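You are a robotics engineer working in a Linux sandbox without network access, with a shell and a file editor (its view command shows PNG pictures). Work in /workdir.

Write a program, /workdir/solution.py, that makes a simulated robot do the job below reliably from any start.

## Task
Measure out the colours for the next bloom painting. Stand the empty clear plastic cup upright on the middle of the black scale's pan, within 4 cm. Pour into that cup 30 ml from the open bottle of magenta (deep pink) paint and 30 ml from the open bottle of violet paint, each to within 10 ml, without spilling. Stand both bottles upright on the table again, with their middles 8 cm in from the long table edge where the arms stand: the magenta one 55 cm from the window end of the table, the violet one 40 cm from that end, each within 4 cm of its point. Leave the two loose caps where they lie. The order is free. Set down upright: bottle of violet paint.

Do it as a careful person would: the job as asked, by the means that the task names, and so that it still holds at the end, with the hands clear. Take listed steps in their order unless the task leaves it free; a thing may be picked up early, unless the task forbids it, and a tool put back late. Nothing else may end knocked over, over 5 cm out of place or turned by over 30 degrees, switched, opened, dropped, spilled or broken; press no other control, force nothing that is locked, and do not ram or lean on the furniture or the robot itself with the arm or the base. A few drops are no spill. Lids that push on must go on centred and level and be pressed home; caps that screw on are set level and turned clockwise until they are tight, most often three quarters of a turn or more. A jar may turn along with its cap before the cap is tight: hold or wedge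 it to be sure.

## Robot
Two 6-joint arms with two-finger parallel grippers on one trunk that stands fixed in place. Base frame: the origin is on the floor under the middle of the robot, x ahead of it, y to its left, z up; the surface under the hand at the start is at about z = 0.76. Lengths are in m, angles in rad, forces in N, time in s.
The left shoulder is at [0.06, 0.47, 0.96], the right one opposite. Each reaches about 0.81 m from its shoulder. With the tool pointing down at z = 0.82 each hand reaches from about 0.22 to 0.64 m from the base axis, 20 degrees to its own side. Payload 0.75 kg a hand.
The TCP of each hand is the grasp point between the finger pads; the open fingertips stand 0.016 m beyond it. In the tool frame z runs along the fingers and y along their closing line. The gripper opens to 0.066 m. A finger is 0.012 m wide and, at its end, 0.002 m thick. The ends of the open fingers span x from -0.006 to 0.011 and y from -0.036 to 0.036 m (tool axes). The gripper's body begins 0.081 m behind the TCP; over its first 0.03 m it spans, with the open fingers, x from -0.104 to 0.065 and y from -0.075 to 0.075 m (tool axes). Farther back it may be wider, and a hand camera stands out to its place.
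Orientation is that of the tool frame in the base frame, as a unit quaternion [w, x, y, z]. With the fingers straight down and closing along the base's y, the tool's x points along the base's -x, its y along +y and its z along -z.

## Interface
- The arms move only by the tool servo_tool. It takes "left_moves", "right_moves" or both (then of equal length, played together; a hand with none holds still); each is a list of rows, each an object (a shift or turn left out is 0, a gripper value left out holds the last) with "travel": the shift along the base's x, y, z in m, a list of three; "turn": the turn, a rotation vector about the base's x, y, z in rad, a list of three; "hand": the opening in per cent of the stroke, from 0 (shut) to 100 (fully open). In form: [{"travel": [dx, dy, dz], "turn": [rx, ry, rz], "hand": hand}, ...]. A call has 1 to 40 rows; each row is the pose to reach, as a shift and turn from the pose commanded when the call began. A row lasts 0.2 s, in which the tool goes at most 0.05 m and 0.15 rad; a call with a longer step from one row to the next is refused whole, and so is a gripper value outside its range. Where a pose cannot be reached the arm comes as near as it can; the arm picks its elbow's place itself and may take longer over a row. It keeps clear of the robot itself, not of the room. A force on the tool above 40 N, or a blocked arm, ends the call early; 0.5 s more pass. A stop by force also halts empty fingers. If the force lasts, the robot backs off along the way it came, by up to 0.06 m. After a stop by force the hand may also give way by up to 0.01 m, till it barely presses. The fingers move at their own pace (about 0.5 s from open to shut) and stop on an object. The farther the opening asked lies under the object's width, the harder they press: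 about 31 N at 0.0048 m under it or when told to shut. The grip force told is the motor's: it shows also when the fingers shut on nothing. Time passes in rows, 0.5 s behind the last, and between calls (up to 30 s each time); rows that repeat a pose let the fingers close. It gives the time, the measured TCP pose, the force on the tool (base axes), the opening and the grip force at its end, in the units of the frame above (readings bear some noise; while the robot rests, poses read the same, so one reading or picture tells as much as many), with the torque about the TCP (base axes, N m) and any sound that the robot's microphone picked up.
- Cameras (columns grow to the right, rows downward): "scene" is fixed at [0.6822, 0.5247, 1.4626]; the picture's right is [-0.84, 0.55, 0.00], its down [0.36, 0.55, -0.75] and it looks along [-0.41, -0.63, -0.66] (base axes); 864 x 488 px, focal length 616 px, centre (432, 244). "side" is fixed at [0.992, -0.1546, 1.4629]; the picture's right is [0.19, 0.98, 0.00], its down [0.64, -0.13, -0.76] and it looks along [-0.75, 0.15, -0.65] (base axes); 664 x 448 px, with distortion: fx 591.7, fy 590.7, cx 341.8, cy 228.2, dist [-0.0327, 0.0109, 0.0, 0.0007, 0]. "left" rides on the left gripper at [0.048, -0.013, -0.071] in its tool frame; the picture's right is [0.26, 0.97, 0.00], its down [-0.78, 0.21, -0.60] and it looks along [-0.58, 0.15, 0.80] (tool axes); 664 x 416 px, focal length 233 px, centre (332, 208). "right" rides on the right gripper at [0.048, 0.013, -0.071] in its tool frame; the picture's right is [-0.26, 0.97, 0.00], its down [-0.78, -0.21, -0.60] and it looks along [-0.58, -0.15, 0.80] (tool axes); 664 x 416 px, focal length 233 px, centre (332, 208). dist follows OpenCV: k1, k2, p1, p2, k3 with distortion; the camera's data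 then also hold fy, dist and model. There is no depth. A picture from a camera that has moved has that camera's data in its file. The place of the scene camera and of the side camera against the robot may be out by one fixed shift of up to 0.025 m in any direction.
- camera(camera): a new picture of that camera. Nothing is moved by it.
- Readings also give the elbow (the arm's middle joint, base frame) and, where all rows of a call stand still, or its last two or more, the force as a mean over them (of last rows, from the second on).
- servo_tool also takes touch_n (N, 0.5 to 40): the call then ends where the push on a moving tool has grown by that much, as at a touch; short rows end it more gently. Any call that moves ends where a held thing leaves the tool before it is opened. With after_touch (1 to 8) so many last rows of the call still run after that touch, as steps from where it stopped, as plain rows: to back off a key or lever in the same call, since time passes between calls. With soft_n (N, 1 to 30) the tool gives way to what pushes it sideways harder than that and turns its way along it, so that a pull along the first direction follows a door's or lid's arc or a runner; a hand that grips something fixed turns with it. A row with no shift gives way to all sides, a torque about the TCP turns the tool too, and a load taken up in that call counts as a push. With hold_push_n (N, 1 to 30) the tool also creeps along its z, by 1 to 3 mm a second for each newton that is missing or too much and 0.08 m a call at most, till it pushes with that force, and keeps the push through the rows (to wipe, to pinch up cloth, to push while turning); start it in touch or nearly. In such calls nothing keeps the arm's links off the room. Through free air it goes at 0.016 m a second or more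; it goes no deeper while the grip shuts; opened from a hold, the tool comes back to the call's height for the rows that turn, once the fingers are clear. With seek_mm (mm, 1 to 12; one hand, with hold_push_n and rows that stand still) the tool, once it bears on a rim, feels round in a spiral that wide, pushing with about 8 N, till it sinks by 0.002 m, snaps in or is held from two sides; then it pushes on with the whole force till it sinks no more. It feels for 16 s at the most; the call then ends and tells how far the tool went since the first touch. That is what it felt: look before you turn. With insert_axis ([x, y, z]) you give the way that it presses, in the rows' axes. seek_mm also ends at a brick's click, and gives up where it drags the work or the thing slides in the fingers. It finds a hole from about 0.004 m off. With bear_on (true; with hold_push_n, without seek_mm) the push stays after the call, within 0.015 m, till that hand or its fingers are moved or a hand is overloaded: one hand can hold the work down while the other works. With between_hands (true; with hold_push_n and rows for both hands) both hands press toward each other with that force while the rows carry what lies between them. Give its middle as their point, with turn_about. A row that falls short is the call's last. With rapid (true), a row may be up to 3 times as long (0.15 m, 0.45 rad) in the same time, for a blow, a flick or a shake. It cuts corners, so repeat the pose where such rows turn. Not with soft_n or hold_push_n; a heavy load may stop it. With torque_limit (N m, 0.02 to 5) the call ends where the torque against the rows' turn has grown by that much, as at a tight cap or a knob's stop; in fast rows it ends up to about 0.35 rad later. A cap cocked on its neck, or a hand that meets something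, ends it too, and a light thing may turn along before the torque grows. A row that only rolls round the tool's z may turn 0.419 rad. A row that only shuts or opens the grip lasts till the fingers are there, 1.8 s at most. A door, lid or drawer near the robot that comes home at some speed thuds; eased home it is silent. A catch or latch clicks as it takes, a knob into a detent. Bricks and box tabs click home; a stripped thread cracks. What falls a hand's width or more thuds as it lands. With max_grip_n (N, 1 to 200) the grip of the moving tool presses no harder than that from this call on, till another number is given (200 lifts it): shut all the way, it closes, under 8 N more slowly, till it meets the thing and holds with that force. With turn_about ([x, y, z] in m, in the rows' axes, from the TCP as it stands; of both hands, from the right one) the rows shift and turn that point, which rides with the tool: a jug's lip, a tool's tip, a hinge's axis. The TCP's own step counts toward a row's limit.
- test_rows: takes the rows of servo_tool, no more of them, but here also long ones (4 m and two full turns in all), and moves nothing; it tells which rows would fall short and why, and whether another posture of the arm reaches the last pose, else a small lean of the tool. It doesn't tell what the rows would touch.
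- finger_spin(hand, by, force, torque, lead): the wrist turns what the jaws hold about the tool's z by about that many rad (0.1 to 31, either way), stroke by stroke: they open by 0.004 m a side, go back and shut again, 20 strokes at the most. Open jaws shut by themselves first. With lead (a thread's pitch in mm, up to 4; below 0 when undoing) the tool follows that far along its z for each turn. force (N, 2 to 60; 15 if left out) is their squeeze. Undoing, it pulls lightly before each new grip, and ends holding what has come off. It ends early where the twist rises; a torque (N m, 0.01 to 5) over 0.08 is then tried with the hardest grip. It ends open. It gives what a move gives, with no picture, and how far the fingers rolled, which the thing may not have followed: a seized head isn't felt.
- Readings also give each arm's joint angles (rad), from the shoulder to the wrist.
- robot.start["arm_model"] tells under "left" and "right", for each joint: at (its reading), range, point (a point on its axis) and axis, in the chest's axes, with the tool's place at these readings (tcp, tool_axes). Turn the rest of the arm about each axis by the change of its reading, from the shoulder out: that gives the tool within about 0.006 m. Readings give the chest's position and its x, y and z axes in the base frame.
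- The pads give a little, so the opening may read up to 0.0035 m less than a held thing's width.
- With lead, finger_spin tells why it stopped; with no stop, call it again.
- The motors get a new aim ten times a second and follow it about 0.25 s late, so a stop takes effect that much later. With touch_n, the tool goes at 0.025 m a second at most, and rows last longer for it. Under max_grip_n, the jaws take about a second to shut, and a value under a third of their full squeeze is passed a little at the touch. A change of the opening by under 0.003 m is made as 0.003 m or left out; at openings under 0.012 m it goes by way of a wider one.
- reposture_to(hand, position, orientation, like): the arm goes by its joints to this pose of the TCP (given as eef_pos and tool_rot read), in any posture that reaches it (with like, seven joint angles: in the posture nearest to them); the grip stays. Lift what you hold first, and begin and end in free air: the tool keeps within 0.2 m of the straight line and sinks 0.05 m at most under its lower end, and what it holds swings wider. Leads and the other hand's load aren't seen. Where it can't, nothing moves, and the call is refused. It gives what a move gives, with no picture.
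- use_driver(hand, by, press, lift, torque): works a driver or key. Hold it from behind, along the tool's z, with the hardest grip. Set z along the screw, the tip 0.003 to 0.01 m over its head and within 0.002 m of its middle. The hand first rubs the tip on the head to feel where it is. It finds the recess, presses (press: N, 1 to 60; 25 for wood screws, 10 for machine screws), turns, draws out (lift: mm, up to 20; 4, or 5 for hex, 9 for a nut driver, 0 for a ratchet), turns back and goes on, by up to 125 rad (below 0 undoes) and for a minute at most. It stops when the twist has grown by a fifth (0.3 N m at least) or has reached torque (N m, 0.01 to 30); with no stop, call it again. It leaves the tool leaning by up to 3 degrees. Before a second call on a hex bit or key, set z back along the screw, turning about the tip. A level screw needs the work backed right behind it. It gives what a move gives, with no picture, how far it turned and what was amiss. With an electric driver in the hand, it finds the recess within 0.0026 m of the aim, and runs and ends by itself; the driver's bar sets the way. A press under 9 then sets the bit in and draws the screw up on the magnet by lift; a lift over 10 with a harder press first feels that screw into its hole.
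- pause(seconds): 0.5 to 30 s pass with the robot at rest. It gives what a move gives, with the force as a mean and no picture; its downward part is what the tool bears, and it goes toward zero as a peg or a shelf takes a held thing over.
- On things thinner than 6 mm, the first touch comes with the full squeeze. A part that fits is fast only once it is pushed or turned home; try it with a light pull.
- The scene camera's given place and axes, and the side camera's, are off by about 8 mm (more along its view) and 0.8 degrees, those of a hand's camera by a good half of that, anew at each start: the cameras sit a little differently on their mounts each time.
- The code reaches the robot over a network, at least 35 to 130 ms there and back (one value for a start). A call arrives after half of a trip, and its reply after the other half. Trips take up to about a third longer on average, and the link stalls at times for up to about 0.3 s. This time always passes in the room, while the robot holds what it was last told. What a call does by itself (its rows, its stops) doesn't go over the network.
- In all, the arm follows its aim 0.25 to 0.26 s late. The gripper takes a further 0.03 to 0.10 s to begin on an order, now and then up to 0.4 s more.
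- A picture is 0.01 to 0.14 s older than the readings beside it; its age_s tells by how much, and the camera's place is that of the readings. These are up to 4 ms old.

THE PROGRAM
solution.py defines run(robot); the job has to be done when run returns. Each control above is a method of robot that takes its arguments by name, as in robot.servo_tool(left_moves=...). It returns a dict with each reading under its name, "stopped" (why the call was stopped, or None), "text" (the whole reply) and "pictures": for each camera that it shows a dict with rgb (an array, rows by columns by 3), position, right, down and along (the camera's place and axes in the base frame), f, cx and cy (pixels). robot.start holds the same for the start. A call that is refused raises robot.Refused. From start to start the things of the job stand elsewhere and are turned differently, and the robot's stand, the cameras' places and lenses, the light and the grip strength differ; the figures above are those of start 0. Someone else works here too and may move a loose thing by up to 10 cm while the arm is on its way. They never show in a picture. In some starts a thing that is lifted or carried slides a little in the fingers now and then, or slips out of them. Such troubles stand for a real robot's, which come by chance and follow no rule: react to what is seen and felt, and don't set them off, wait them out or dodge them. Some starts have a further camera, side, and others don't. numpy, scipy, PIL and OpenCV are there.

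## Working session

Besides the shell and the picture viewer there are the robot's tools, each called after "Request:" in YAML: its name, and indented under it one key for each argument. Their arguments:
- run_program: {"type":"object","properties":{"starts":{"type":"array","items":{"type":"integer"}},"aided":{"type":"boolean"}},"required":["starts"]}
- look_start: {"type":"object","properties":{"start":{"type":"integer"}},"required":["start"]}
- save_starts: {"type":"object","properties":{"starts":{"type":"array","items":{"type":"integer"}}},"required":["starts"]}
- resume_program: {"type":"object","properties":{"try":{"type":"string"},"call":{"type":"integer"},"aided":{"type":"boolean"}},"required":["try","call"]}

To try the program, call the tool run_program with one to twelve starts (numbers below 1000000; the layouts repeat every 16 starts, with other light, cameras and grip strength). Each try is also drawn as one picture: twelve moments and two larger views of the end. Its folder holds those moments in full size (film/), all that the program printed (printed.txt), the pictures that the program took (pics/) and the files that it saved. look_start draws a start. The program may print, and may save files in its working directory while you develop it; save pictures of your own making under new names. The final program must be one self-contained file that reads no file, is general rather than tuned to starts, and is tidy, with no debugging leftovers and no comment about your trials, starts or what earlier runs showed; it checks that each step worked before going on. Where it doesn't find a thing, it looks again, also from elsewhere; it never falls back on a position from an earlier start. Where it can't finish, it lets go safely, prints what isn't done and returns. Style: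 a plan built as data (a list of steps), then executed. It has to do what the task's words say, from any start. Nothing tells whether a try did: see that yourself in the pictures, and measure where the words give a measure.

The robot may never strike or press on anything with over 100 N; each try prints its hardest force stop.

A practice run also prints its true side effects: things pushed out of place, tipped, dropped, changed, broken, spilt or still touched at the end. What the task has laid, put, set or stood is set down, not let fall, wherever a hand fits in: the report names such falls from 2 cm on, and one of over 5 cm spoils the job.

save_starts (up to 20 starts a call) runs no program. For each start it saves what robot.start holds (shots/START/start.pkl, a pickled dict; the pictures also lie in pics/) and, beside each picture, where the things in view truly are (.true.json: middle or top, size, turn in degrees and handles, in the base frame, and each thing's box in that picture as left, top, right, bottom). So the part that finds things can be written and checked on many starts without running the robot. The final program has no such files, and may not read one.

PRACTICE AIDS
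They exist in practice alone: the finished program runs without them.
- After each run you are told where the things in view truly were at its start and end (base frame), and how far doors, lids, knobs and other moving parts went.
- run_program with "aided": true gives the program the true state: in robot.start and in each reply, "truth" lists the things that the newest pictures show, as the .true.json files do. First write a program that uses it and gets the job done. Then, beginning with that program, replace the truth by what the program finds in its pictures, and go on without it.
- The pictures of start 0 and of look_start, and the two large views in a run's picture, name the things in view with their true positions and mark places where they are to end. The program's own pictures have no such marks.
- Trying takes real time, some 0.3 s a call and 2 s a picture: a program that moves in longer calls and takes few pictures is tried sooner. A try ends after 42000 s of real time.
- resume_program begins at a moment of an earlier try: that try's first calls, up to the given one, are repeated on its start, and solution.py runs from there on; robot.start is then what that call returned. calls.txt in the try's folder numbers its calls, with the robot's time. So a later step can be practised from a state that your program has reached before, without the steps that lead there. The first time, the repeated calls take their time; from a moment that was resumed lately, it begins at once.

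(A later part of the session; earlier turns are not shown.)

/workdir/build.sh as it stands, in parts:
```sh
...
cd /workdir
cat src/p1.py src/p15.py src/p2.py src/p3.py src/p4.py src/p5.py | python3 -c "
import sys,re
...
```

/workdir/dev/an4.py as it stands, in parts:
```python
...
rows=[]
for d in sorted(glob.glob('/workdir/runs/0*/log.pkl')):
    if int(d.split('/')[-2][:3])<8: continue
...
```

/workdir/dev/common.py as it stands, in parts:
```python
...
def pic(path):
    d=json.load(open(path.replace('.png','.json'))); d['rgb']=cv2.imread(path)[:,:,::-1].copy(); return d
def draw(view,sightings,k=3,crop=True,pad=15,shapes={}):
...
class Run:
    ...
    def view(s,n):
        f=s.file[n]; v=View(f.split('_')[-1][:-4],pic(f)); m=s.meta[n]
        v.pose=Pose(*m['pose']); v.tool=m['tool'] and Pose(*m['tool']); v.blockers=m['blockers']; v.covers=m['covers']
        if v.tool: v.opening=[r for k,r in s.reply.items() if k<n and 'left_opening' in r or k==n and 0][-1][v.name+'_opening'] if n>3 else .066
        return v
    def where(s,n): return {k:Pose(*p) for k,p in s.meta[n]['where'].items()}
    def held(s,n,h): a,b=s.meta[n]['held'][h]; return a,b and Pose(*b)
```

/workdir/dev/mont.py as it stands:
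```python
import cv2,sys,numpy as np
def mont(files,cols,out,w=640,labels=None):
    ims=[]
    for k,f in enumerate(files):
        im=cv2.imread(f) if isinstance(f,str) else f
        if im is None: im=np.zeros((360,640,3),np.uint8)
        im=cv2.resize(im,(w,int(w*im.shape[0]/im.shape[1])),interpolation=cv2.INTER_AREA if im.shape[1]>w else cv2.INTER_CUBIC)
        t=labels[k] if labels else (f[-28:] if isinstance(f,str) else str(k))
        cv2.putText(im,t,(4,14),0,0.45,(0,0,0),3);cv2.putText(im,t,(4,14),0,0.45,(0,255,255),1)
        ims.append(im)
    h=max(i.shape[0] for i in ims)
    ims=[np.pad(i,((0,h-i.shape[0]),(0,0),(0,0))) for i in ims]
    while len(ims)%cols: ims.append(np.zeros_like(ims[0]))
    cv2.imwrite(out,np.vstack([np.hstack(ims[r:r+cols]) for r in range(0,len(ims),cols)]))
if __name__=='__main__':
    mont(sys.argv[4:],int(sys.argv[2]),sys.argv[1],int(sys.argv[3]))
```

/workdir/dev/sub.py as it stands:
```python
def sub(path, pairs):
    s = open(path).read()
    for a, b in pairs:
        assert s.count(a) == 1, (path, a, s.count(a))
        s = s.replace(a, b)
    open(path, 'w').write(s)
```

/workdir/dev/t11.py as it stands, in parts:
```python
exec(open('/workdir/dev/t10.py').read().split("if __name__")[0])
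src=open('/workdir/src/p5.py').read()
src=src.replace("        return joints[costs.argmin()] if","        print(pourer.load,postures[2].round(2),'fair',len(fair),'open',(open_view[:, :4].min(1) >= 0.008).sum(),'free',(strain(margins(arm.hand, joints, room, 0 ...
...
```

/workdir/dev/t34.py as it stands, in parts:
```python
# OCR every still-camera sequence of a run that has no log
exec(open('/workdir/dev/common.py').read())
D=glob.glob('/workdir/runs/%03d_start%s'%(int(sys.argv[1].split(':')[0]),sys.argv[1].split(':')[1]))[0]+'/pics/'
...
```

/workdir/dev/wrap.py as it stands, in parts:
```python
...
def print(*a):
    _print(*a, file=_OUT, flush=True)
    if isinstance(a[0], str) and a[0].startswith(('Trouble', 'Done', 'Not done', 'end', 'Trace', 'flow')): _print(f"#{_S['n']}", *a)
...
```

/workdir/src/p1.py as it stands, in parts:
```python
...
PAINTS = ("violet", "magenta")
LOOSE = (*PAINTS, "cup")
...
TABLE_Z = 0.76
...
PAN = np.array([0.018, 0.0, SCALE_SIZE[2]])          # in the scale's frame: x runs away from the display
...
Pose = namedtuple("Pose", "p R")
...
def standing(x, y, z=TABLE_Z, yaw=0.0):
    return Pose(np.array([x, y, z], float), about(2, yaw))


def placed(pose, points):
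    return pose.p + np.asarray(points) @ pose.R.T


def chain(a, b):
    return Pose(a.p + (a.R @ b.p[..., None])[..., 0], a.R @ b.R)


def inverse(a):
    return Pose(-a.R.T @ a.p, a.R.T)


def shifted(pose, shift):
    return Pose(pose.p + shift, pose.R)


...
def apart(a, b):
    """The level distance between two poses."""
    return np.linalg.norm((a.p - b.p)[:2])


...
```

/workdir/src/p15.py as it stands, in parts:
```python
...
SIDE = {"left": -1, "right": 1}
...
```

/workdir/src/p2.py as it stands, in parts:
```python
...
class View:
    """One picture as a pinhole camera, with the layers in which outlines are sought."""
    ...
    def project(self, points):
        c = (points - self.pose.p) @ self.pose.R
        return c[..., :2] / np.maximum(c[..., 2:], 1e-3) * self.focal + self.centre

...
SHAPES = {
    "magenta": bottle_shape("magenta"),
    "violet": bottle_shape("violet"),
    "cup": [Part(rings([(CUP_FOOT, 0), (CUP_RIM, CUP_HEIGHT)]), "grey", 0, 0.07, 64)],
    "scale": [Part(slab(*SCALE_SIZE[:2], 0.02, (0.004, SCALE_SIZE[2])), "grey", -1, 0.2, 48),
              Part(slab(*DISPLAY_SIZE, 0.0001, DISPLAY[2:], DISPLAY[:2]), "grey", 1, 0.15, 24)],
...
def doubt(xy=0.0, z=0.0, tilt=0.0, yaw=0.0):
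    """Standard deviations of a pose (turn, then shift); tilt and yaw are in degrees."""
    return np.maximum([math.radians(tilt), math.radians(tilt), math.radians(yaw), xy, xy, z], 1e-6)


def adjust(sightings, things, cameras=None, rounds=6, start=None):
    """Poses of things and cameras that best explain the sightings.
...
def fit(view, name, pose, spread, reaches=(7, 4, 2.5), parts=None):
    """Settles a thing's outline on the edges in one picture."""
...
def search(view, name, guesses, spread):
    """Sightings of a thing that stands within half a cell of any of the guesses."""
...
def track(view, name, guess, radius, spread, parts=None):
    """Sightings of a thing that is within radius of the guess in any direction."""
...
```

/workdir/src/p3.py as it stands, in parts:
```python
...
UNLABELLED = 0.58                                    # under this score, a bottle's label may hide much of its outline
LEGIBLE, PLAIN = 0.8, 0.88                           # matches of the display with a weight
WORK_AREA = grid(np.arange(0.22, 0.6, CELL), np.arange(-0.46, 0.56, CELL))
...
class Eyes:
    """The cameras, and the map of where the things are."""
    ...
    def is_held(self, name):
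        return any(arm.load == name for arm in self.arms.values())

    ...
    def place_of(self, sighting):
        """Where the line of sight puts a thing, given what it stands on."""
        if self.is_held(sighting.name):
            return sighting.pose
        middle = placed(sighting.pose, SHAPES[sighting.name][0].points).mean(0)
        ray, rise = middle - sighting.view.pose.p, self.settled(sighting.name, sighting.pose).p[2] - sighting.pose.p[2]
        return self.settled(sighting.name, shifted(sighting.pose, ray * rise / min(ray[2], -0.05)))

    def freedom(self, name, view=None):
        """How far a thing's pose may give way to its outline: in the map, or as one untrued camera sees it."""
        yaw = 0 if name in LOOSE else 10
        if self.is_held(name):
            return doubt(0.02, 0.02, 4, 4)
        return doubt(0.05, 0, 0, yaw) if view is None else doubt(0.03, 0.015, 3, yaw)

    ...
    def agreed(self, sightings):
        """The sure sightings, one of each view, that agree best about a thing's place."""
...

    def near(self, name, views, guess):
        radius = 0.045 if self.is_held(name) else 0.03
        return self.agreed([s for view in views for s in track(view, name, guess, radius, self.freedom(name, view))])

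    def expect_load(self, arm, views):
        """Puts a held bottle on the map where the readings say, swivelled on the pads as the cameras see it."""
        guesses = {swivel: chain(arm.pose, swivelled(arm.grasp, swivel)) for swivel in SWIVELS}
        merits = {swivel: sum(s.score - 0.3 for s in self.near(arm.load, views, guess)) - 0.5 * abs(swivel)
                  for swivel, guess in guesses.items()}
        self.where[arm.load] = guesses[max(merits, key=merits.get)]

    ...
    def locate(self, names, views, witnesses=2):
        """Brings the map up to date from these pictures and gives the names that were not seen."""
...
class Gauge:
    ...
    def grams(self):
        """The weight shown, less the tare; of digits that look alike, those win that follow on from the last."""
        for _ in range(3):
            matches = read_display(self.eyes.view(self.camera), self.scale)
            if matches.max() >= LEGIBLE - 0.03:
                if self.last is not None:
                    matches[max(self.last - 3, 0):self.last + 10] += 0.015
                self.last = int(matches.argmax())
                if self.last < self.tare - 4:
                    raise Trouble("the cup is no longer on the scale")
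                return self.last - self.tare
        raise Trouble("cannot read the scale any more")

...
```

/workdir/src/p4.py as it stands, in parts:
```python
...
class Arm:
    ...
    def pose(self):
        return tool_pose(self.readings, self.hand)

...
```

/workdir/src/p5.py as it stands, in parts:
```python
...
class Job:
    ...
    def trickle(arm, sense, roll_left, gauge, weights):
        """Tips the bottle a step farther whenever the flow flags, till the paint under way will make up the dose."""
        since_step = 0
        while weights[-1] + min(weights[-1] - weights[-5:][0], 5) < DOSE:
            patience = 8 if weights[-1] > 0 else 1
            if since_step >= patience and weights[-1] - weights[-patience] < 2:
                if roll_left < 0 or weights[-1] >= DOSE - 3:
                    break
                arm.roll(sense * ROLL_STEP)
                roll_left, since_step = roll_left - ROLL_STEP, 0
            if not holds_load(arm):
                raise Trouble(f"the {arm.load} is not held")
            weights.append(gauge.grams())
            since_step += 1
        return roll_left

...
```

View /workdir/dev/m1.png

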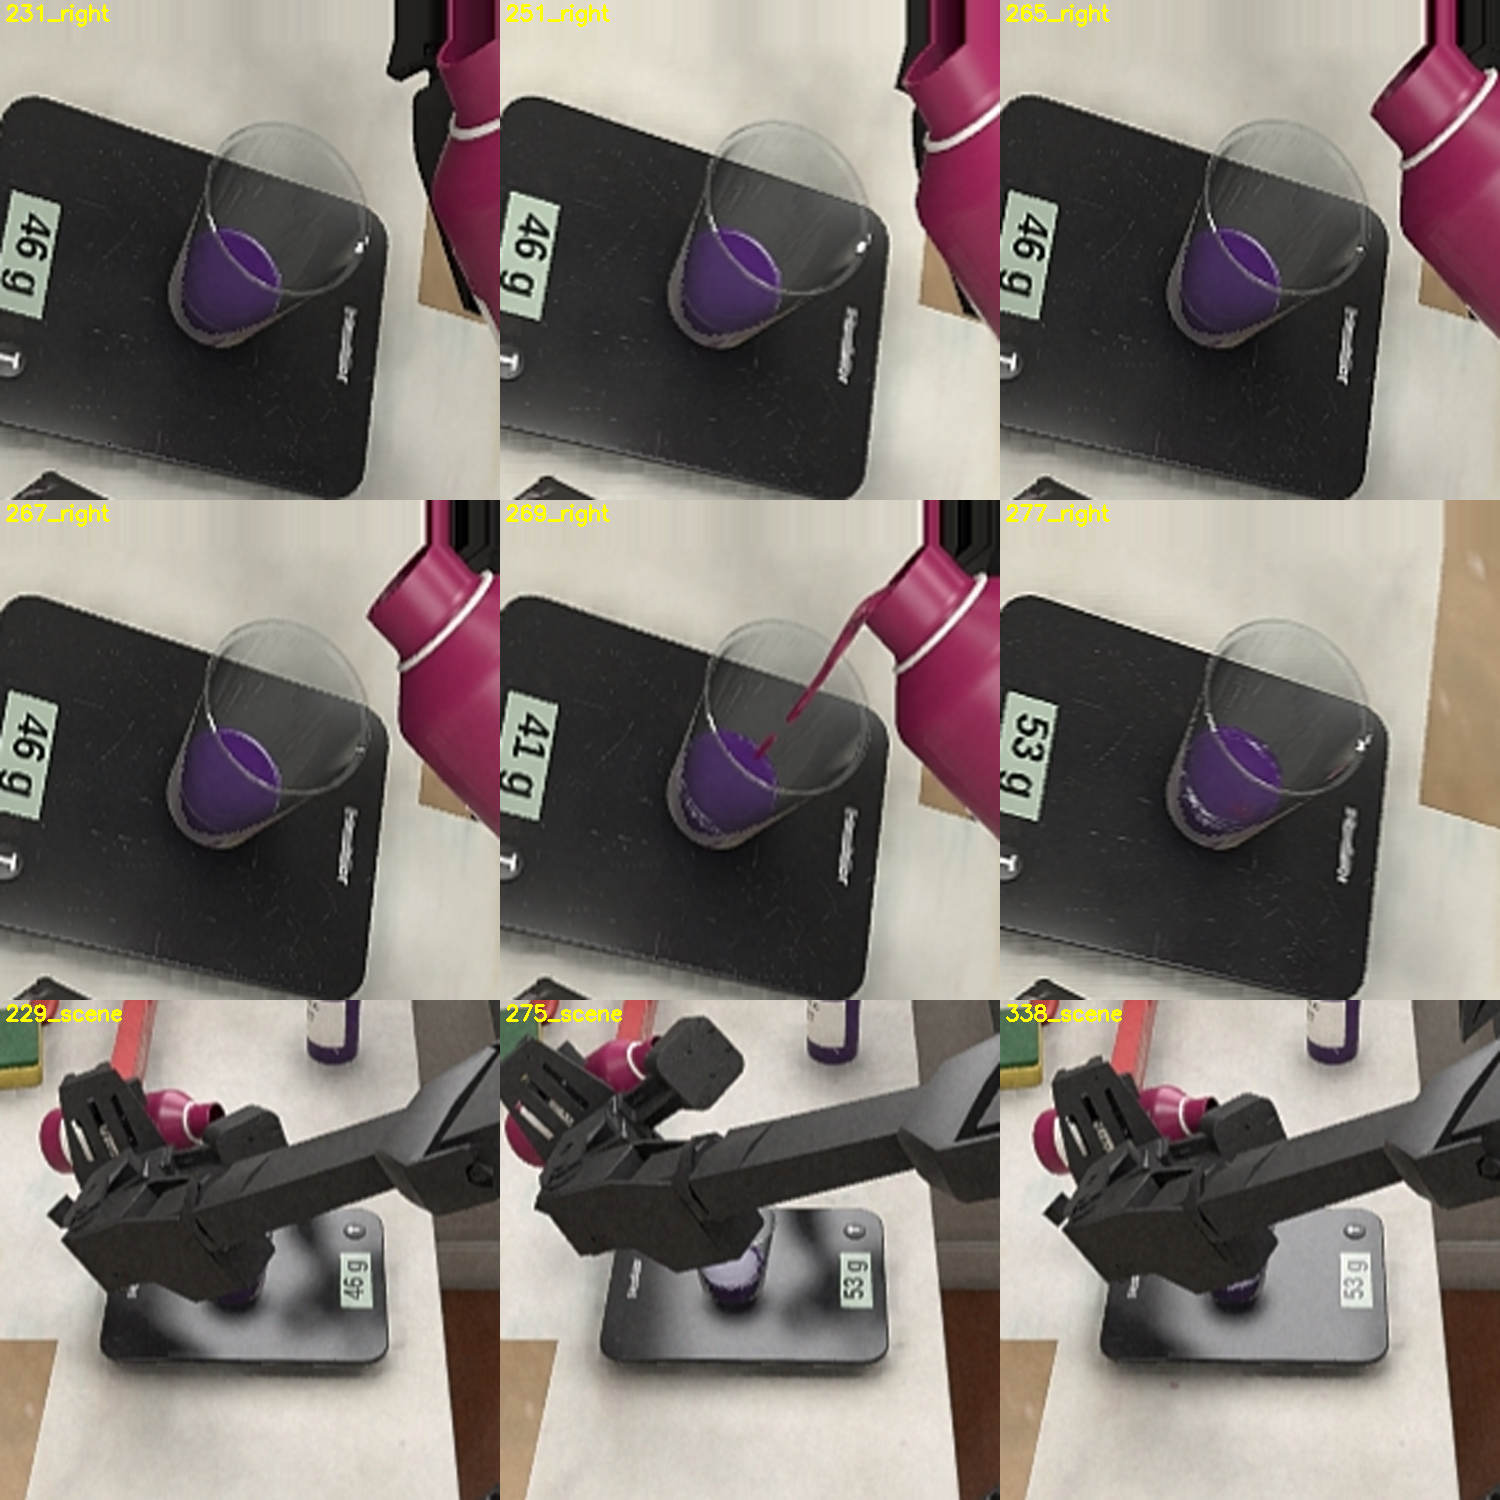

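```bash
cd /workdir && export OMP_NUM_THREADS=1 && ls runs/033_start307/pics | grep png | awk -F_ '$1>=215 && $1<=345' | tr '\n' ' '; python3 - <<'E'
exec(open('/workdir/dev/common.py').read())
D='runs/033_start307/pics/'
fs=sorted((int(os.path.basename(f).split('_')[0]),f) for f in glob.glob(D+'*.png'))
sel=[f for n,f in fs if 300<=n<=335][:16]
ims=[]
for f in sel:
    n=os.path.basename(f)[:-4]
    v=View(n.split('_')[1],pic(f))
    p=np.array([0.43,0.10,0.81]); c=v.project(p); h=int(np.clip(0.17*v.focal[0]/np.linalg.norm(p-v.pose.p),40,200))
    im=cv2.getRectSubPix(np.ascontiguousarray(v.rgb[:,:,::-1]),(2*h,2*h),tuple(map(float,c)))
    im=cv2.resize(im,(380,380),interpolation=cv2.INTER_CUBIC); cv2.putText(im,n,(5,20),0,.7,(0,255,255),2); ims.append(im)
while len(ims)%4: ims.append(ims[0]*0)
cv2.imwrite('dev/m1.png',np.vstack([np.hstack(ims[i:i+4]) for i in range(0,len(ims),4)]))
E
```

```text
215_left.png 217_scene.png 218_side.png 219_left.png 223_right.png 224_scene.png 225_side.png 226_left.png 228_right.png 229_scene.png 230_side.png 231_left.png 240_scene.png 241_side.png 242_left.png 243_right.png 252_left.png 255_left.png 257_left.png 259_left.png 261_left.png 263_left.png 264_scene.png 265_side.png 266_right.png 268_left.png 271_scene.png 272_side.png 273_right.png 276_left.png 277_scene.png 278_side.png 279_right.png 281_left.png 282_scene.png 283_side.png 284_right.png 299_scene.png 300_side.png 301_left.png 302_right.png 303_scene.png 304_side.png 305_left.png 306_right.png 308_left.png 318_scene.png 319_side.png 320_left.png 321_right.png 322_scene.png 323_side.png 324_left.png 325_right.png 329_left.png 331_left.png 333_left.png 336_left.png 338_left.png 340_left.png 343_scene.png 344_side.png 345_right.png 
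```

View /workdir/dev/m1.png

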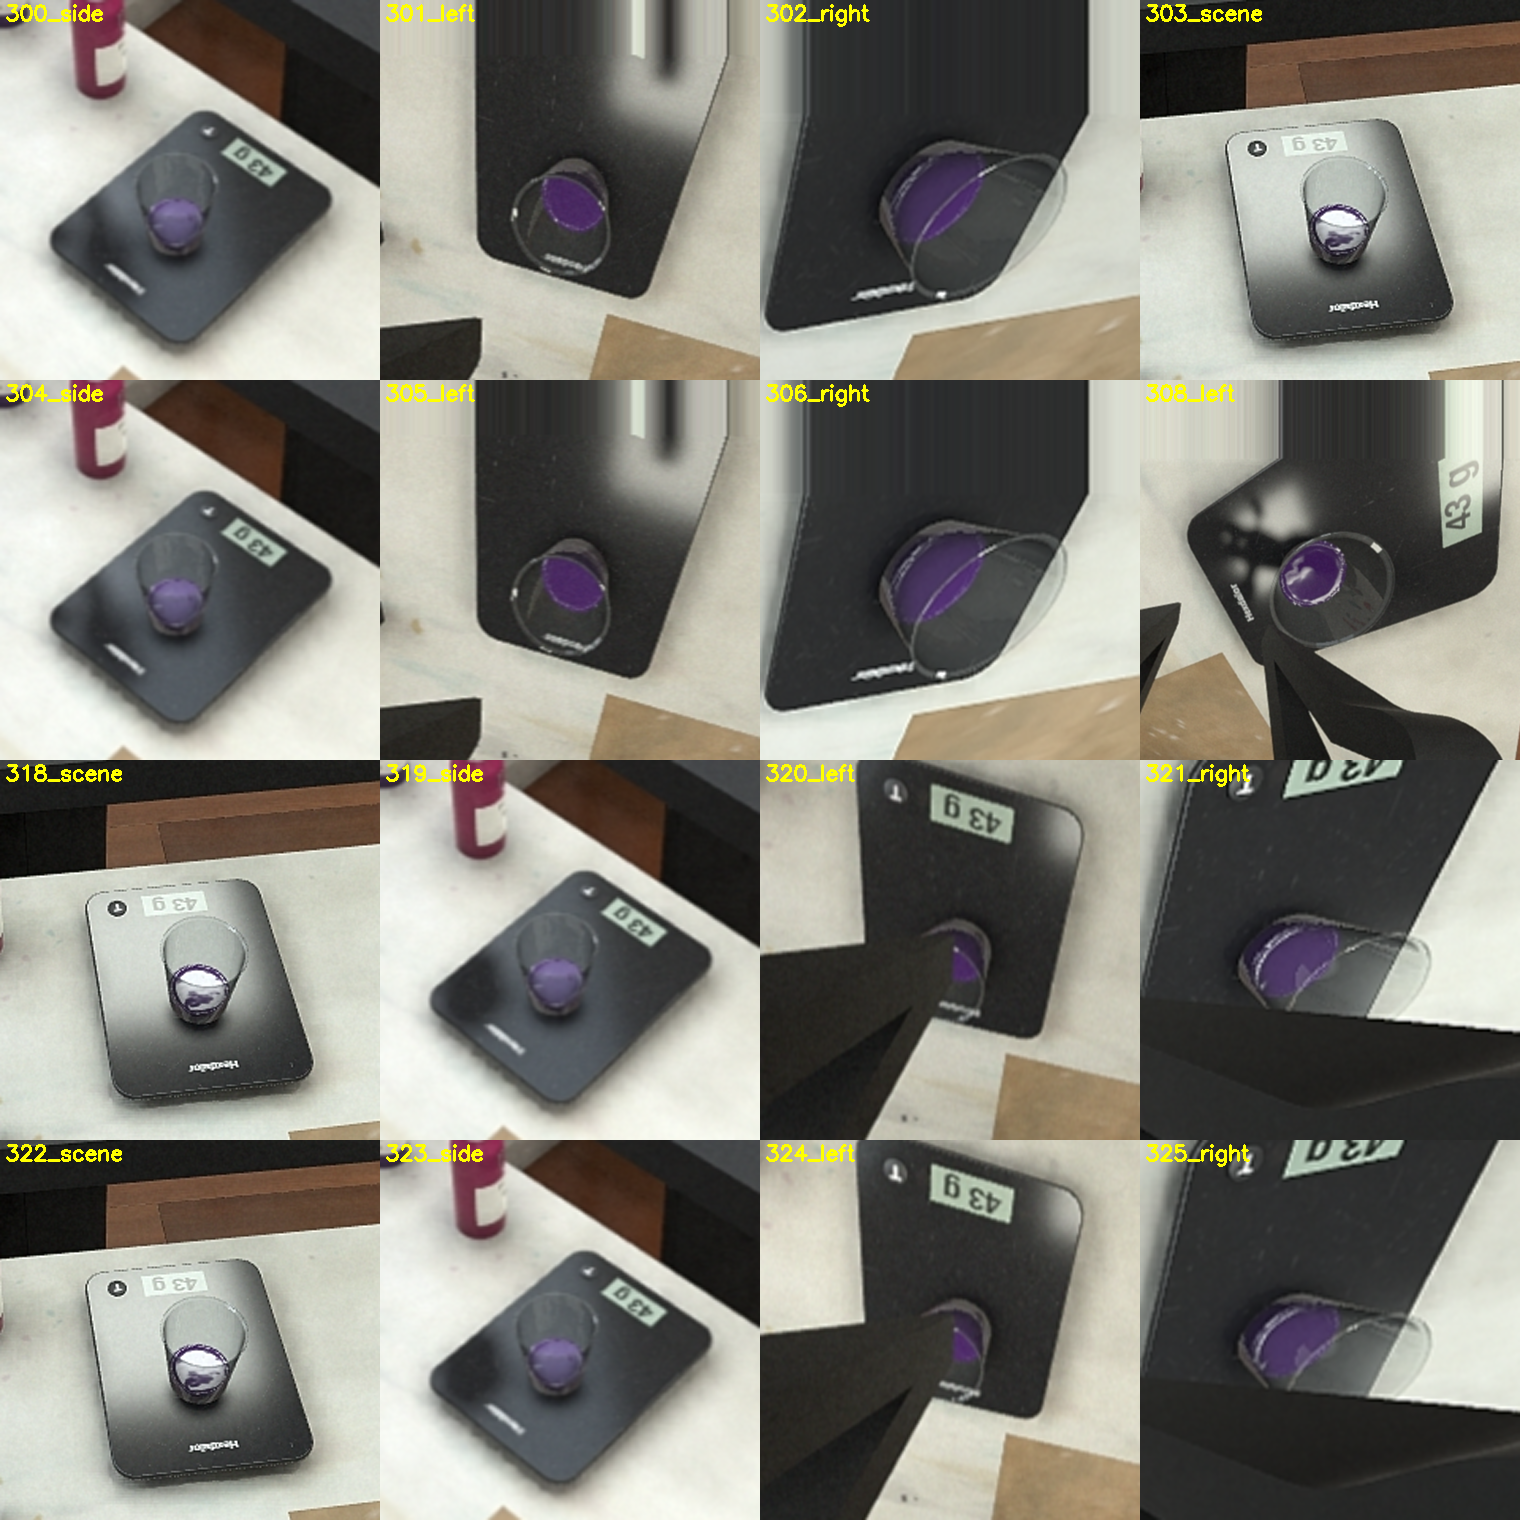

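```bash
cd /workdir; export OMP_NUM_THREADS=1 && python3 - <<'E'
import re,glob,numpy as np
E={0:[],1:[],2:[]}; U={0:0,1:0,2:0}
for f in sorted(glob.glob('runs/0[12][0-9]_*/dev.txt')):
    if not re.search('runs/0(14|15|24|25)',f): continue
    ph=-1; ctx=''
    for l in open(f):
        m=re.match(r'#\d+ t=\d+ (\w+) (\w+)',l)
        if m:
            ctx=m[1]+' '+m[2]
            if ctx=='pick violet' and ph<0: ph=0
            if ctx=='place violet': ph=1
            if ctx=='place magenta': ph=2
        if ph>=0 and ' loc ' in l:
            m=re.search(r'cup err\[\s*(-?\d+)\s+(-?\d+)',l)
            if m:
                e=np.hypot(int(m[1]),int(m[2])); E[ph].append(e)
                if e>10: print(f[5:17],ctx,l.strip()[:150])
            if re.search(r"UNSEEN.*cup",l): U[ph]+=1; print(f[5:17],ctx,l.strip()[-60:])
for k,e in E.items(): print(k,len(e),np.percentile(e,[50,90,99,100]).round(1),U[k])
E
```

```text
015_start11/ pour magenta #236 loc scale err[3 4 0] t0/0; cup err[15 12 -1] t0/0; magenta err[8 2 4] t66/67
015_start51/ pick violet #71 loc scale err[ 7 -1  0] t0/0; violet err[11 -7  0] t0/0; magenta err[7 3 0] t0/0; cup err[10 -4 -1] t0/0
015_start51/ pour violet #90 loc scale err[ 6 -1  0] t0/0; magenta err[6 3 0] t0/0; cup err[10 -5 -1] t0/0
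015_start54/ pour violet #89 loc scale err[  1 -11   0] t0/0; magenta err[ 0 -8  0] t0/0; cup err[  3 -12   0] t0/0
015_start85/ pour magenta le err[1 8 0] t0/0; magenta err[3 5 1] t66/67 UNSEEN ['cup']
015_start85/ place magenta #278 loc scale err[ 0 10  0] t0/0; violet err[-1  2  0] t0/0; cup err[ 2 10  0] t0/0
024_start118 pick violet #86 loc scale err[ -2 -11   0] t0/0; violet err[ 1 -7  0] t0/0; cup err[ -3 -10  -1] t0/0 UNSEEN ['magenta']
024_start118 survey None #108 loc scale err[ -2 -14   0] t0/0; magenta err[ -6 -12   0] t0/0; violet err[ 1 -7  0] t0/0; cup err[ -3 -10   0] t0/0
024_start118 pick violet #111 loc scale err[ -2 -13   0] t0/0; violet err[ 2 -7  0] t0/0; magenta err[ -6 -12   0] t0/0; cup err[ -3 -10   0] t0/0
024_start118 place violet #260 loc scale err[ -2 -12   0] t0/0; magenta err[ -2 -14   0] t0/0; cup err[ -1 -10   0] t0/0
024_start118 pour magenta #329 loc scale err[  1 -15   0] t0/0; violet err[ 2 -8  0] t0/0; cup err[ -1 -11  -1] t0/0
024_start118 pour magenta #335 loc scale err[ -3 -11   0] t0/0; cup err[ -2 -10   0] t0/0; magenta err[-2 -8  2] t50/49
024_start118 pour magenta #339 loc scale err[  0 -12   0] t0/0; cup err[  0 -11   0] t0/0; magenta err[ 0 -9  1] t65/64
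024_start118 pour magenta #343 loc scale err[  1 -12   0] t0/0; cup err[  3 -11   0] t0/0; magenta err[  1 -10   2] t65/65
024_start118 pour magenta #399 loc scale err[  1 -13   0] t0/0; violet err[ 2 -8  0] t0/0; cup err[  1 -12   0] t0/0
024_start118 survey None #427 loc scale err[  0 -13   0] t0/0; magenta err[-1 -9  0] t0/0; violet err[ 1 -8  0] t0/0; cup err[ -1 -11   0] t0/0
024_start118 pick magenta #430 loc scale err[ -1 -13   0] t0/0; violet err[ 1 -9  0] t0/0; magenta err[ -1 -10   0] t0/0; cup err[ -2 -11   0] t0/0
024_start118 pour magenta #447 loc scale err[  1 -14   0] t0/0; violet err[ 2 -9  0] t0/0; cup err[ -1 -10  -1] t0/0
024_start118 pour magenta #457 loc scale err[ -2 -14   0] t0/0; cup err[ -2 -11   0] t0/0; magenta err[-2 -7  0] t66/65
024_start118 pour magenta #461 loc scale err[ -1 -13   0] t0/0; cup err[ -2 -10   0] t0/0; magenta err[-1 -7  0] t66/65
024_start118 place magenta #538 loc scale err[  0 -13   0] t0/0; violet err[ 2 -8  0] t0/0; cup err[ -1 -11   0] t0/0
024_start118 survey None #562 loc scale err[ -1 -12   0] t0/0; magenta err[ -2 -10   0] t0/0; violet err[ 1 -9  0] t0/0; cup err[ -2 -10   0] t0/0
025_start122 pour violet #73 loc scale err[-3  9  0] t0/0; magenta err[-4 12  0] t0/0; cup err[-2 10  0] t0/0
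025_start122 pour violet #80 loc scale err[-4  8  0] t0/0; cup err[-2 11  0] t0/0; violet err[-1  9 -1] t47/49
025_start122 pour violet #86 loc scale err[-4  9  0] t0/0; cup err[-3 10  0] t0/0; violet err[0 9 2] t69/68
025_start122 pour violet #91 loc scale err[-4  8  0] t0/0; cup err[-2 11  0] t0/0; violet err[-2 10  2] t62/64
025_start122 place violet #188 loc scale err[-4  8  0] t0/0; magenta err[-5 12  0] t0/0; cup err[-4 11  0] t0/0
025_start122 pick magenta #210 loc scale err[-3  9  0] t0/0; violet err[-2  5  0] t0/0; magenta err[-4 12  0] t0/0; cup err[-2 10  0] t0/0
025_start122 pour magenta #232 loc scale err[-3  9  0] t0/0; violet err[-2  5  0] t0/0; cup err[-3 11  0] t0/0
025_start122 pour magenta #244 loc scale err[-4  9  0] t0/0; cup err[-4 12  0] t0/0; magenta err[-4  9 -2] t63/66
025_start122 place magenta #347 loc scale err[-3  8  0] t0/0; violet err[-2  5  0] t0/0; cup err[-3 11  0] t0/0
025_start122 survey None #373 loc scale err[-3  8  0] t0/0; magenta err[-4  6  0] t0/0; violet err[-3  5  0] t0/0; cup err[-3 10  0] t0/0
025_start123 pour violet #89 loc scale err[6 9 0] t0/0; cup err[ 8  8 -1] t0/0; violet err[7 6 1] t49/49
025_start123 pour violet #94 loc scale err[6 8 0] t0/0; cup err[ 9  7 -1] t0/0; violet err[8 4 0] t66/66
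025_start123 place violet #206 loc scale err[6 8 0] t0/0; magenta err[6 8 0] t0/0; cup err[ 7  9 -1] t0/0
025_start123 pour magenta #250 loc scale err[5 8 0] t0/0; violet err[1 0 0] t0/0; cup err[ 6  9 -1] t0/0
025_start123 pour magenta #257 loc scale err[7 9 0] t0/0; cup err[8 9 0] t0/0; magenta err[9 6 3] t44/44
025_start123 pour magenta #262 loc scale err[6 9 0] t0/0; cup err[ 8 11  0] t0/0; magenta err[5 6 3] t66/66
025_start123 place magenta #331 loc scale err[ 7 10  0] t0/0; violet err[1 2 0] t0/0; cup err[ 7 10  0] t0/0
025_start129 pour violet #89 loc scale err[-2 -9  0] t0/0; cup err[ -1 -10   0] t0/0; violet err[-6 -5  4] t67/67
0 137 [ 4.2  9.5 11.4 12.4] 0
1 164 [ 5.7 10.2 13.  19.2] 1
2 59 [ 5.7  9.6 11.7 12.2] 0
```

```bash
cd /workdir && export OMP_NUM_THREADS=1 && cat > dev/t35.py <<'E'
# per-view cup sightings in a run without log: RUN:START sx sy cx cy files...
exec(open('/workdir/dev/common.py').read())
D=glob.glob('/workdir/runs/%03d_start%s'%(int(sys.argv[1].split(':')[0]),sys.argv[1].split(':')[1]))[0]+'/pics/'
sx,sy,cx,cy=map(float,sys.argv[2:6]); S=standing(sx,sy); C=standing(cx,cy,TABLE_Z+PAN[2]); ims=[]
for n in sys.argv[6:]:
    f=glob.glob(D+n+'_*.png')[0]; v=View(f.split('_')[-1][:-4],pic(f))
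    s=track(v,'scale',S,0.045,doubt(.03,.015,3,10))
    if s and s[0].score>.4:
        P=adjust([s[0]],{'scale':(S,doubt())},{v:(v.pose,doubt(.018,.018,2,2))}); v.pose=P[v]
    fs=track(v,'cup',C,0.03,doubt(.03,.015,3,0))
    def pl(s):
        mid=placed(s.pose,SHAPES['cup'][0].points).mean(0); ray=mid-v.pose.p
        return ((s.pose.p+ray*(C.p[2]-s.pose.p[2])/min(ray[2],-.05)-C.p)*1e3).round()[:2]
    print(n,v.name,'scale',s and round(s[0].score,2),[(round(x.score,2),pl(x).tolist(),round((x.pose.p-C.p)[2]*1e3)) for x in fs],'true',round(fit(v,'cup',C,doubt(.004,.002,.5,.5),(4,2.5)).score,2))
    if fs: ims.append(cv2.resize(draw(v,fs[:1]),(380,380)))
while len(ims)%4: ims.append(ims[0]*0)
cv2.imwrite('/workdir/dev/m1.png',np.vstack([np.hstack(ims[i:i+4]) for i in range(0,len(ims),4)]))
E
python3 dev/t35.py 33:318 0.41 0.103 0.418 0.103 303 304 305 306 338 339 340 ; python3 dev/t35.py 33:307 0.41 0.103 0.434 0.104 271 272 273 299 300 301 302 303 304 305 306 308
```

```text
303 scene scale 0.9 [(0.78, [3.0, 1.0], -7), (0.77, [3.0, 0.0], -8)] true 0.79
304 side scale 0.98 [(0.71, [0.0, 4.0], 5), (0.71, [0.0, 4.0], 3)] true 0.73
305 left scale 0.82 [(0.92, [9.0, 4.0], 16), (0.85, [6.0, 8.0], -14), (0.81, [7.0, 3.0], 1)] true 0.58
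306 right scale 0.32 [(0.38, [13.0, -40.0], 13), (0.27, [-13.0, -47.0], -51), (0.09, [-0.0, -3.0], -1)] true 0.1
338 scene scale 0.73 [(0.34, [2.0, 14.0], -13), (0.29, [1.0, -2.0], 3)] true 0.27
339 side scale 0.89 [(0.73, [51.0, 2.0], -23), (0.21, [-1.0, 3.0], -1)] true 0.23
340 right scale 0.81 [(0.66, [4.0, 7.0], 2), (0.59, [4.0, 8.0], -2), (0.43, [-39.0, -24.0], -22)] true 0.63
271 scene scale 0.63 [(0.49, [32.0, 8.0], 0), (0.27, [-4.0, 2.0], 0)] true 0.3
272 side scale 0.66 [(0.38, [-5.0, -1.0], 3), (0.29, [5.0, 8.0], -14)] true 0.35
273 right scale 0.22 [(0.58, [-26.0, -62.0], -37), (0.47, [-23.0, -60.0], -11), (0.03, [0.0, -0.0], 0)] true 0.03
299 scene scale 0.84 [(0.61, [-4.0, -1.0], -2), (0.57, [-3.0, -1.0], -1)] true 0.5
300 side scale 0.98 [(0.78, [-3.0, 1.0], -2), (0.69, [-15.0, -16.0], 5)] true 0.78
301 left scale 0.65 [(0.92, [-0.0, -2.0], 3), (0.92, [-0.0, -2.0], 3), (0.75, [-3.0, -1.0], -22)] true 0.9
302 right scale 0.49 [(0.94, [0.0, -0.0], 10), (0.94, [0.0, -0.0], 10), (0.78, [0.0, 5.0], -7)] true 0.84
303 scene scale 0.84 [(0.6, [-3.0, -2.0], -1), (0.56, [-3.0, -1.0], -1)] true 0.49
304 side scale 0.99 [(0.79, [-3.0, 1.0], -5), (0.73, [-11.0, -10.0], 6)] true 0.79
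305 left scale 0.66 [(0.91, [-0.0, -2.0], 3), (0.91, [-0.0, -2.0], 3), (0.89, [-2.0, -1.0], -19)] true 0.9
306 right scale 0.49 [(0.94, [0.0, -1.0], 9), (0.94, [0.0, -1.0], 9), (0.72, [0.0, 5.0], -6)] true 0.83
308 left scale 0.94 [(0.87, [2.0, -1.0], 0), (0.87, [2.0, -1.0], 0), (0.73, [-1.0, 1.0], -8)] true 0.9
```

```bash
cd /workdir && export OMP_NUM_THREADS=1 OPENBLAS_NUM_THREADS=1 && ls runs/*/log.pkl | cut -d/ -f2 | tr '\n' ' ' && cat > dev/t36.py <<'E'
# replay locate() of logged runs: part k of 2 -> dev/loc<tag><k>.pkl
exec(open('/workdir/dev/common.py').read())
import re,types
tag,part=sys.argv[1],int(sys.argv[2]); out=[]
runs=[f.split('/')[-2] for f in sorted(glob.glob('/workdir/runs/0*/log.pkl')) if re.search(r'/0(15|19|20|21|23|24|25)_',f)]
for name in runs[part::2]:
    r=Run(name.replace('_start',':')); ctx=''
    for l in open(r.dir+'/dev.txt'):
        m=re.match(r'#\d+ t=\d+ (\w+) (\w+)',l)
        if m: ctx=m[1]+' '+m[2]
        m=re.match(r'  #(\d+) loc',l)
        if not m or 'cup' not in l: continue
        N=int(m[1]); ns=[]; n=N
        while n in r.meta and n in r.file:
            ns.insert(0,n)
            if r.file[n].endswith('scene.png'): break
            n-=1
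        if not ns: continue
        W=r.where(N)
        if 'cup' not in W or 'scale' not in W: continue
        e=Eyes.__new__(Eyes); e.where=W; e.trued={'scene':1,'side':1}; e.corner=None
        e.arms={h:types.SimpleNamespace(load=r.held(N,h)[0]) for h in SIDE}
        if e.is_held('cup'): continue
        names=[k for k in ('scale','violet','magenta','cup') if k in l and k in W and not e.is_held(k)]
        before=dict(W); log={}
        f0=e.find
        def find(k,views,w):
            x=f0(k,views,w); log[k]=[(s.view.name,round(s.score,2),((e.place_of(s).p-before[k].p)[:2]*1e3).round().astype(int).tolist()) for s in x]; return x
        e.find=find
        un=e.locate(names,[r.view(n) for n in ns],1 if ctx.startswith('survey') else 2)
        out.append(dict(run=name,N=N,ctx=ctx,un=un,log=log,before={k:tuple(p) for k,p in before.items()},after={k:tuple(p) for k,p in e.where.items()}))
pickle.dump(out,open(f'/workdir/dev/loc{tag}{part}.pkl','wb')); print(len(out))
E
(time python3 dev/t36.py a 0) 2>&1 | tail -5 & python3 dev/t36.py a 1 | tail -3; wait
```

```text
002_start0 003_start0 004_start0 005_start0 006_start0 008_start0 009_start1 009_start2 009_start3 009_start4 009_start5 009_start6 010_start1 010_start10 010_start2 010_start4 010_start5 010_start7 010_start8 010_start9 011_start5 012_start1 012_start2 012_start4 012_start7 012_start8 012_start9 014_start10 015_start11 015_start12 015_start13 015_start14 015_start15 015_start21 015_start37 015_start48 015_start51 015_start54 015_start69 015_start85 016_start13 016_start69 017_start69 018_start13 019_start100 020_start116 021_start101 021_start102 021_start103 021_start104 021_start105 021_start106 021_start107 021_start108 021_start109 021_start110 021_start111 021_start112 023_start118 024_start118 025_start120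 025_start121 025_start122 025_start123 025_start124 025_start125 025_start126 025_start127 025_start128 025_start129 025_start130 025_start131 030_start212 031_start212 298

real	1m30.249s
user	1m23.559s
sys	0m2.734s
348
```

```bash
cd /workdir && export OMP_NUM_THREADS=1 && cat > dev/t37.py <<'E'
exec(open('/workdir/dev/common.py').read())
from collections import defaultdict
L=sum([pickle.load(open(f'/workdir/dev/loc{sys.argv[1]}{k}.pkl','rb')) for k in (0,1)],[])
rel=lambda d:chain(inverse(Pose(*d['scale'])),Pose(*d['cup'])).p[:2]*1e3
by=defaultdict(list)
for x in L:
    if x['before']['cup'][0][2]>.77: by[x['run']].append(x)
E=[];un=0;lone=[];nv=defaultdict(int)
for run,xs in by.items():
    med=np.median([rel(x['after']) for x in xs],axis=0)
    for x in xs:
        e=np.linalg.norm(rel(x['after'])-med); c=x['log'].get('cup',[]); nv[len(c)]+=1
        if 'cup' in x['un']: un+=1
        else: E.append(e)
        if len(c)==1: lone.append(round(np.hypot(*c[0][2])))
        if e>6 or 'cup' in x['un']: print(run,x['N'],x['ctx'],round(e),x['un'],c)
print(len(E),np.percentile(E,[50,90,99,100]).round(1),'unseen',un,dict(nv),'lone',sorted(lone))
for k in PAINTS: print(k,'unseen',sum(k in x['un'] for x in L),'lone',sorted(round(np.hypot(*x['log'][k][0][2])) for x in L if len(x['log'].get(k,[]))==1))
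sp=[round(max(np.hypot(*np.subtract(a[2],b[2])) for a in c for b in c)) for x in L for k,c in x['log'].items() if k!='scale' and len(c)>1]
print('spread',np.percentile(sp,[50,90,97,99,100]))
E
python3 dev/t37.py a
```

```text
015_start37 264 pour magenta 21 [] [('side', 0.83, [0, 23]), ('right', 0.83, [3, -1])]
020_start116 71 pour violet 6 [] [('scene', 0.58, [-5, -8]), ('left', 0.96, [5, 0])]
021_start106 221 pour magenta 7 [] [('scene', 0.69, [5, 22]), ('right', 0.84, [4, 5])]
021_start110 225 pour magenta 7 [] [('side', 0.65, [-3, 7]), ('right', 0.92, [3, 5])]
021_start110 230 pour magenta 7 [] [('side', 0.72, [-5, 6]), ('right', 0.92, [1, 5])]
025_start127 221 pick magenta 9 [] [('scene', 0.59, [-15, -6]), ('side', 0.72, [-8, 5])]
025_start127 243 pour magenta 9 [] [('side', 0.73, [8, 10]), ('scene', 0.61, [-2, 1])]
596 [ 0.9  2.5  6.4 21. ] unseen 0 {4: 62, 3: 291, 2: 210, 1: 33} lone [0, 1, 1, 1, 1, 1, 1, 1, 2, 2, 2, 2, 2, 3, 3, 3, 4, 4, 4, 4, 4, 5, 5, 5, 5, 5, 6, 6, 8, 8, 9, 13, 13]
violet unseen 0 lone [1, 2, 3, 3, 4, 6]
magenta unseen 32 lone [1, 1, 1, 1, 1, 1, 1, 1, 1, 1, 1, 2, 2, 2, 2, 3, 3, 3, 3, 4, 4, 4, 4, 6, 7, 8, 9, 12, 13]
spread [ 7. 26. 43. 50. 65.]
```

```bash
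cd /workdir && export OMP_NUM_THREADS=1 OPENBLAS_NUM_THREADS=1 && python3 - <<'E'
exec(open('dev/sub.py').read())
sub('src/p3.py',[('''    def near(self, name, views, guess):
        radius = 0.045 if self.is_held(name) else 0.03
        return self.agreed([s for view in views for s in track(view, name, guess, radius, self.freedom(name, view))])
''','''    def near(self, name, views, guess):
        """Sightings round a guess; it takes two cameras to tell that a standing cup or bottle has been shifted."""
        def stayed(sighting):
            return name not in LOOSE or self.is_held(name) or apart(self.place_of(sighting), guess) < STAYED

        radius = 0.045 if self.is_held(name) else 0.03
        sightings = [s for view in views for s in track(view, name, guess, radius, self.freedom(name, view))]
        found = self.agreed(sightings)
        return found if sum(not stayed(s) for s in found) >= 2 else self.agreed(list(filter(stayed, sightings)))
'''),
('''LEGIBLE, PLAIN =''','''STAYED = 0.016                                       # a thing seen this near to its known place has not moved
LEGIBLE, PLAIN ='''),
('if self.last < self.tare - 4:','if self.last < self.tare / 2:')])
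sub('src/p5.py',[('patience = 8 if weights[-1] > 0 else 1','patience = 8 if any(weights) else 1')])
E
python3 dev/t36.py b 0 & python3 dev/t36.py b 1; wait; python3 dev/t37.py b; python3 - <<'E'
import pickle,numpy as np
A,B=[sum([pickle.load(open(f'/workdir/dev/loc{t}{k}.pkl','rb')) for k in (0,1)],[]) for t in 'ab']
for a,b in zip(A,B):
    for k in a['log']:
        d=np.linalg.norm(a['after'][k][0]-b['after'][k][0])*1e3
        if d>4 or (k in a['un'])!=(k in b['un']): print(a['run'],a['N'],a['ctx'],k,round(d),a['un'],b['un'],a['log'][k],'->',b['log'][k])
E
```

```text
298
348
019_start100 85 pour violet 6 [] [('side', 0.69, [-6, -12]), ('left', 0.88, [-4, 1])]
023_start118 256 pick magenta 16 [] [('side', 0.9, [-3, -11])]
020_start116 71 pour violet 6 [] [('scene', 0.58, [-5, -8]), ('left', 0.96, [5, 0])]
021_start110 225 pour magenta 7 [] [('side', 0.65, [-3, 7]), ('right', 0.92, [3, 5])]
021_start110 230 pour magenta 7 [] [('side', 0.72, [-5, 6]), ('right', 0.92, [1, 5])]
025_start127 243 pour magenta 9 [] [('side', 0.73, [8, 10]), ('scene', 0.61, [-2, 1])]
596 [ 0.9  2.5  5.8 16.5] unseen 0 {4: 41, 3: 269, 2: 241, 1: 45} lone [1, 1, 1, 1, 1, 1, 1, 1, 1, 1, 1, 1, 2, 2, 2, 2, 2, 2, 3, 3, 3, 4, 4, 4, 4, 4, 4, 4, 5, 5, 5, 5, 5, 6, 6, 6, 6, 7, 8, 8, 8, 9, 11, 13, 13]
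violet unseen 0 lone [1, 2, 2, 2, 2, 3, 3, 3, 3, 3, 3, 4, 4, 4, 4, 4, 4, 5, 5, 5, 6, 6]
magenta unseen 32 lone [1, 1, 1, 1, 1, 1, 1, 1, 1, 1, 1, 2, 2, 2, 2, 3, 3, 3, 3, 4, 4, 4, 4, 6, 6, 7, 8, 9, 12, 13]
spread [ 5.   13.   18.   46.14 65.  ]
015_start15 90 pour violet scale 13 [] [] [('side', 0.85, [3, 1]), ('left', 0.93, [6, 5])] -> [('side', 0.85, [3, 1]), ('left', 0.93, [6, 5])]
015_start15 90 pour violet cup 13 [] [] [('scene', 0.68, [20, 33]), ('left', 0.93, [1, 1])] -> [('scene', 0.66, [0, -1]), ('left', 0.93, [1, 1])]
015_start37 264 pour magenta cup 22 [] [] [('side', 0.83, [0, 23]), ('right', 0.83, [3, -1])] -> [('side', 0.67, [-1, -2]), ('right', 0.83, [3, -1])]
019_start100 210 place violet cup 4 [] [] [('side', 0.66, [-32, -28]), ('left', 0.84, [6, 4])] -> [('left', 0.84, [6, 4])]
021_start105 200 pick magenta cup 4 [] [] [('side', 0.56, [-12, 5]), ('scene', 0.61, [1, 2]), ('right', 0.63, [3, 3]), ('left', 0.95, [2, 1])] -> [('side', 0.56, [-12, 5]), ('scene', 0.59, [-11, 0]), ('left', 0.95, [1, 0])]
023_start118 256 pick magenta cup 15 [] [] [('side', 0.87, [-5, -11]), ('left', 0.81, [20, 0])] -> [('side', 0.9, [-3, -11])]
021_start102 423 survey None cup 7 ['magenta'] ['magenta'] [('scene', 0.59, [-1, 1]), ('side', 0.69, [2, 0]), ('right', 0.81, [-34, 32])] -> [('scene', 0.59, [7, 1]), ('side', 0.69, [5, -3])]
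021_start106 221 pour magenta cup 9 [] [] [('scene', 0.69, [5, 22]), ('right', 0.84, [4, 5])] -> [('right', 0.84, [4, 5])]
021_start110 172 place violet cup 5 [] [] [('scene', 0.83, [10, 19]), ('left', 0.92, [-2, 5])] -> [('scene', 0.63, [-1, 3]), ('left', 0.92, [-2, 5])]
021_start112 212 place violet scale 4 [] [] [('left', 0.68, [-6, 3]), ('side', 0.97, [-2, -1])] -> [('left', 0.68, [-6, 3]), ('side', 0.97, [-2, -1])]
021_start112 212 place violet cup 5 [] [] [('left', 0.84, [-3, -12]), ('scene', 0.73, [19, -1]), ('side', 0.71, [-3, 0])] -> [('left', 0.84, [-3, -12]), ('scene', 0.65, [-1, 2]), ('side', 0.71, [-3, 0])]
025_start127 221 pick magenta cup 11 [] [] [('scene', 0.59, [-15, -6]), ('side', 0.72, [-8, 5])] -> [('side', 0.73, [-7, 4]), ('scene', 0.62, [-4, -1])]
```

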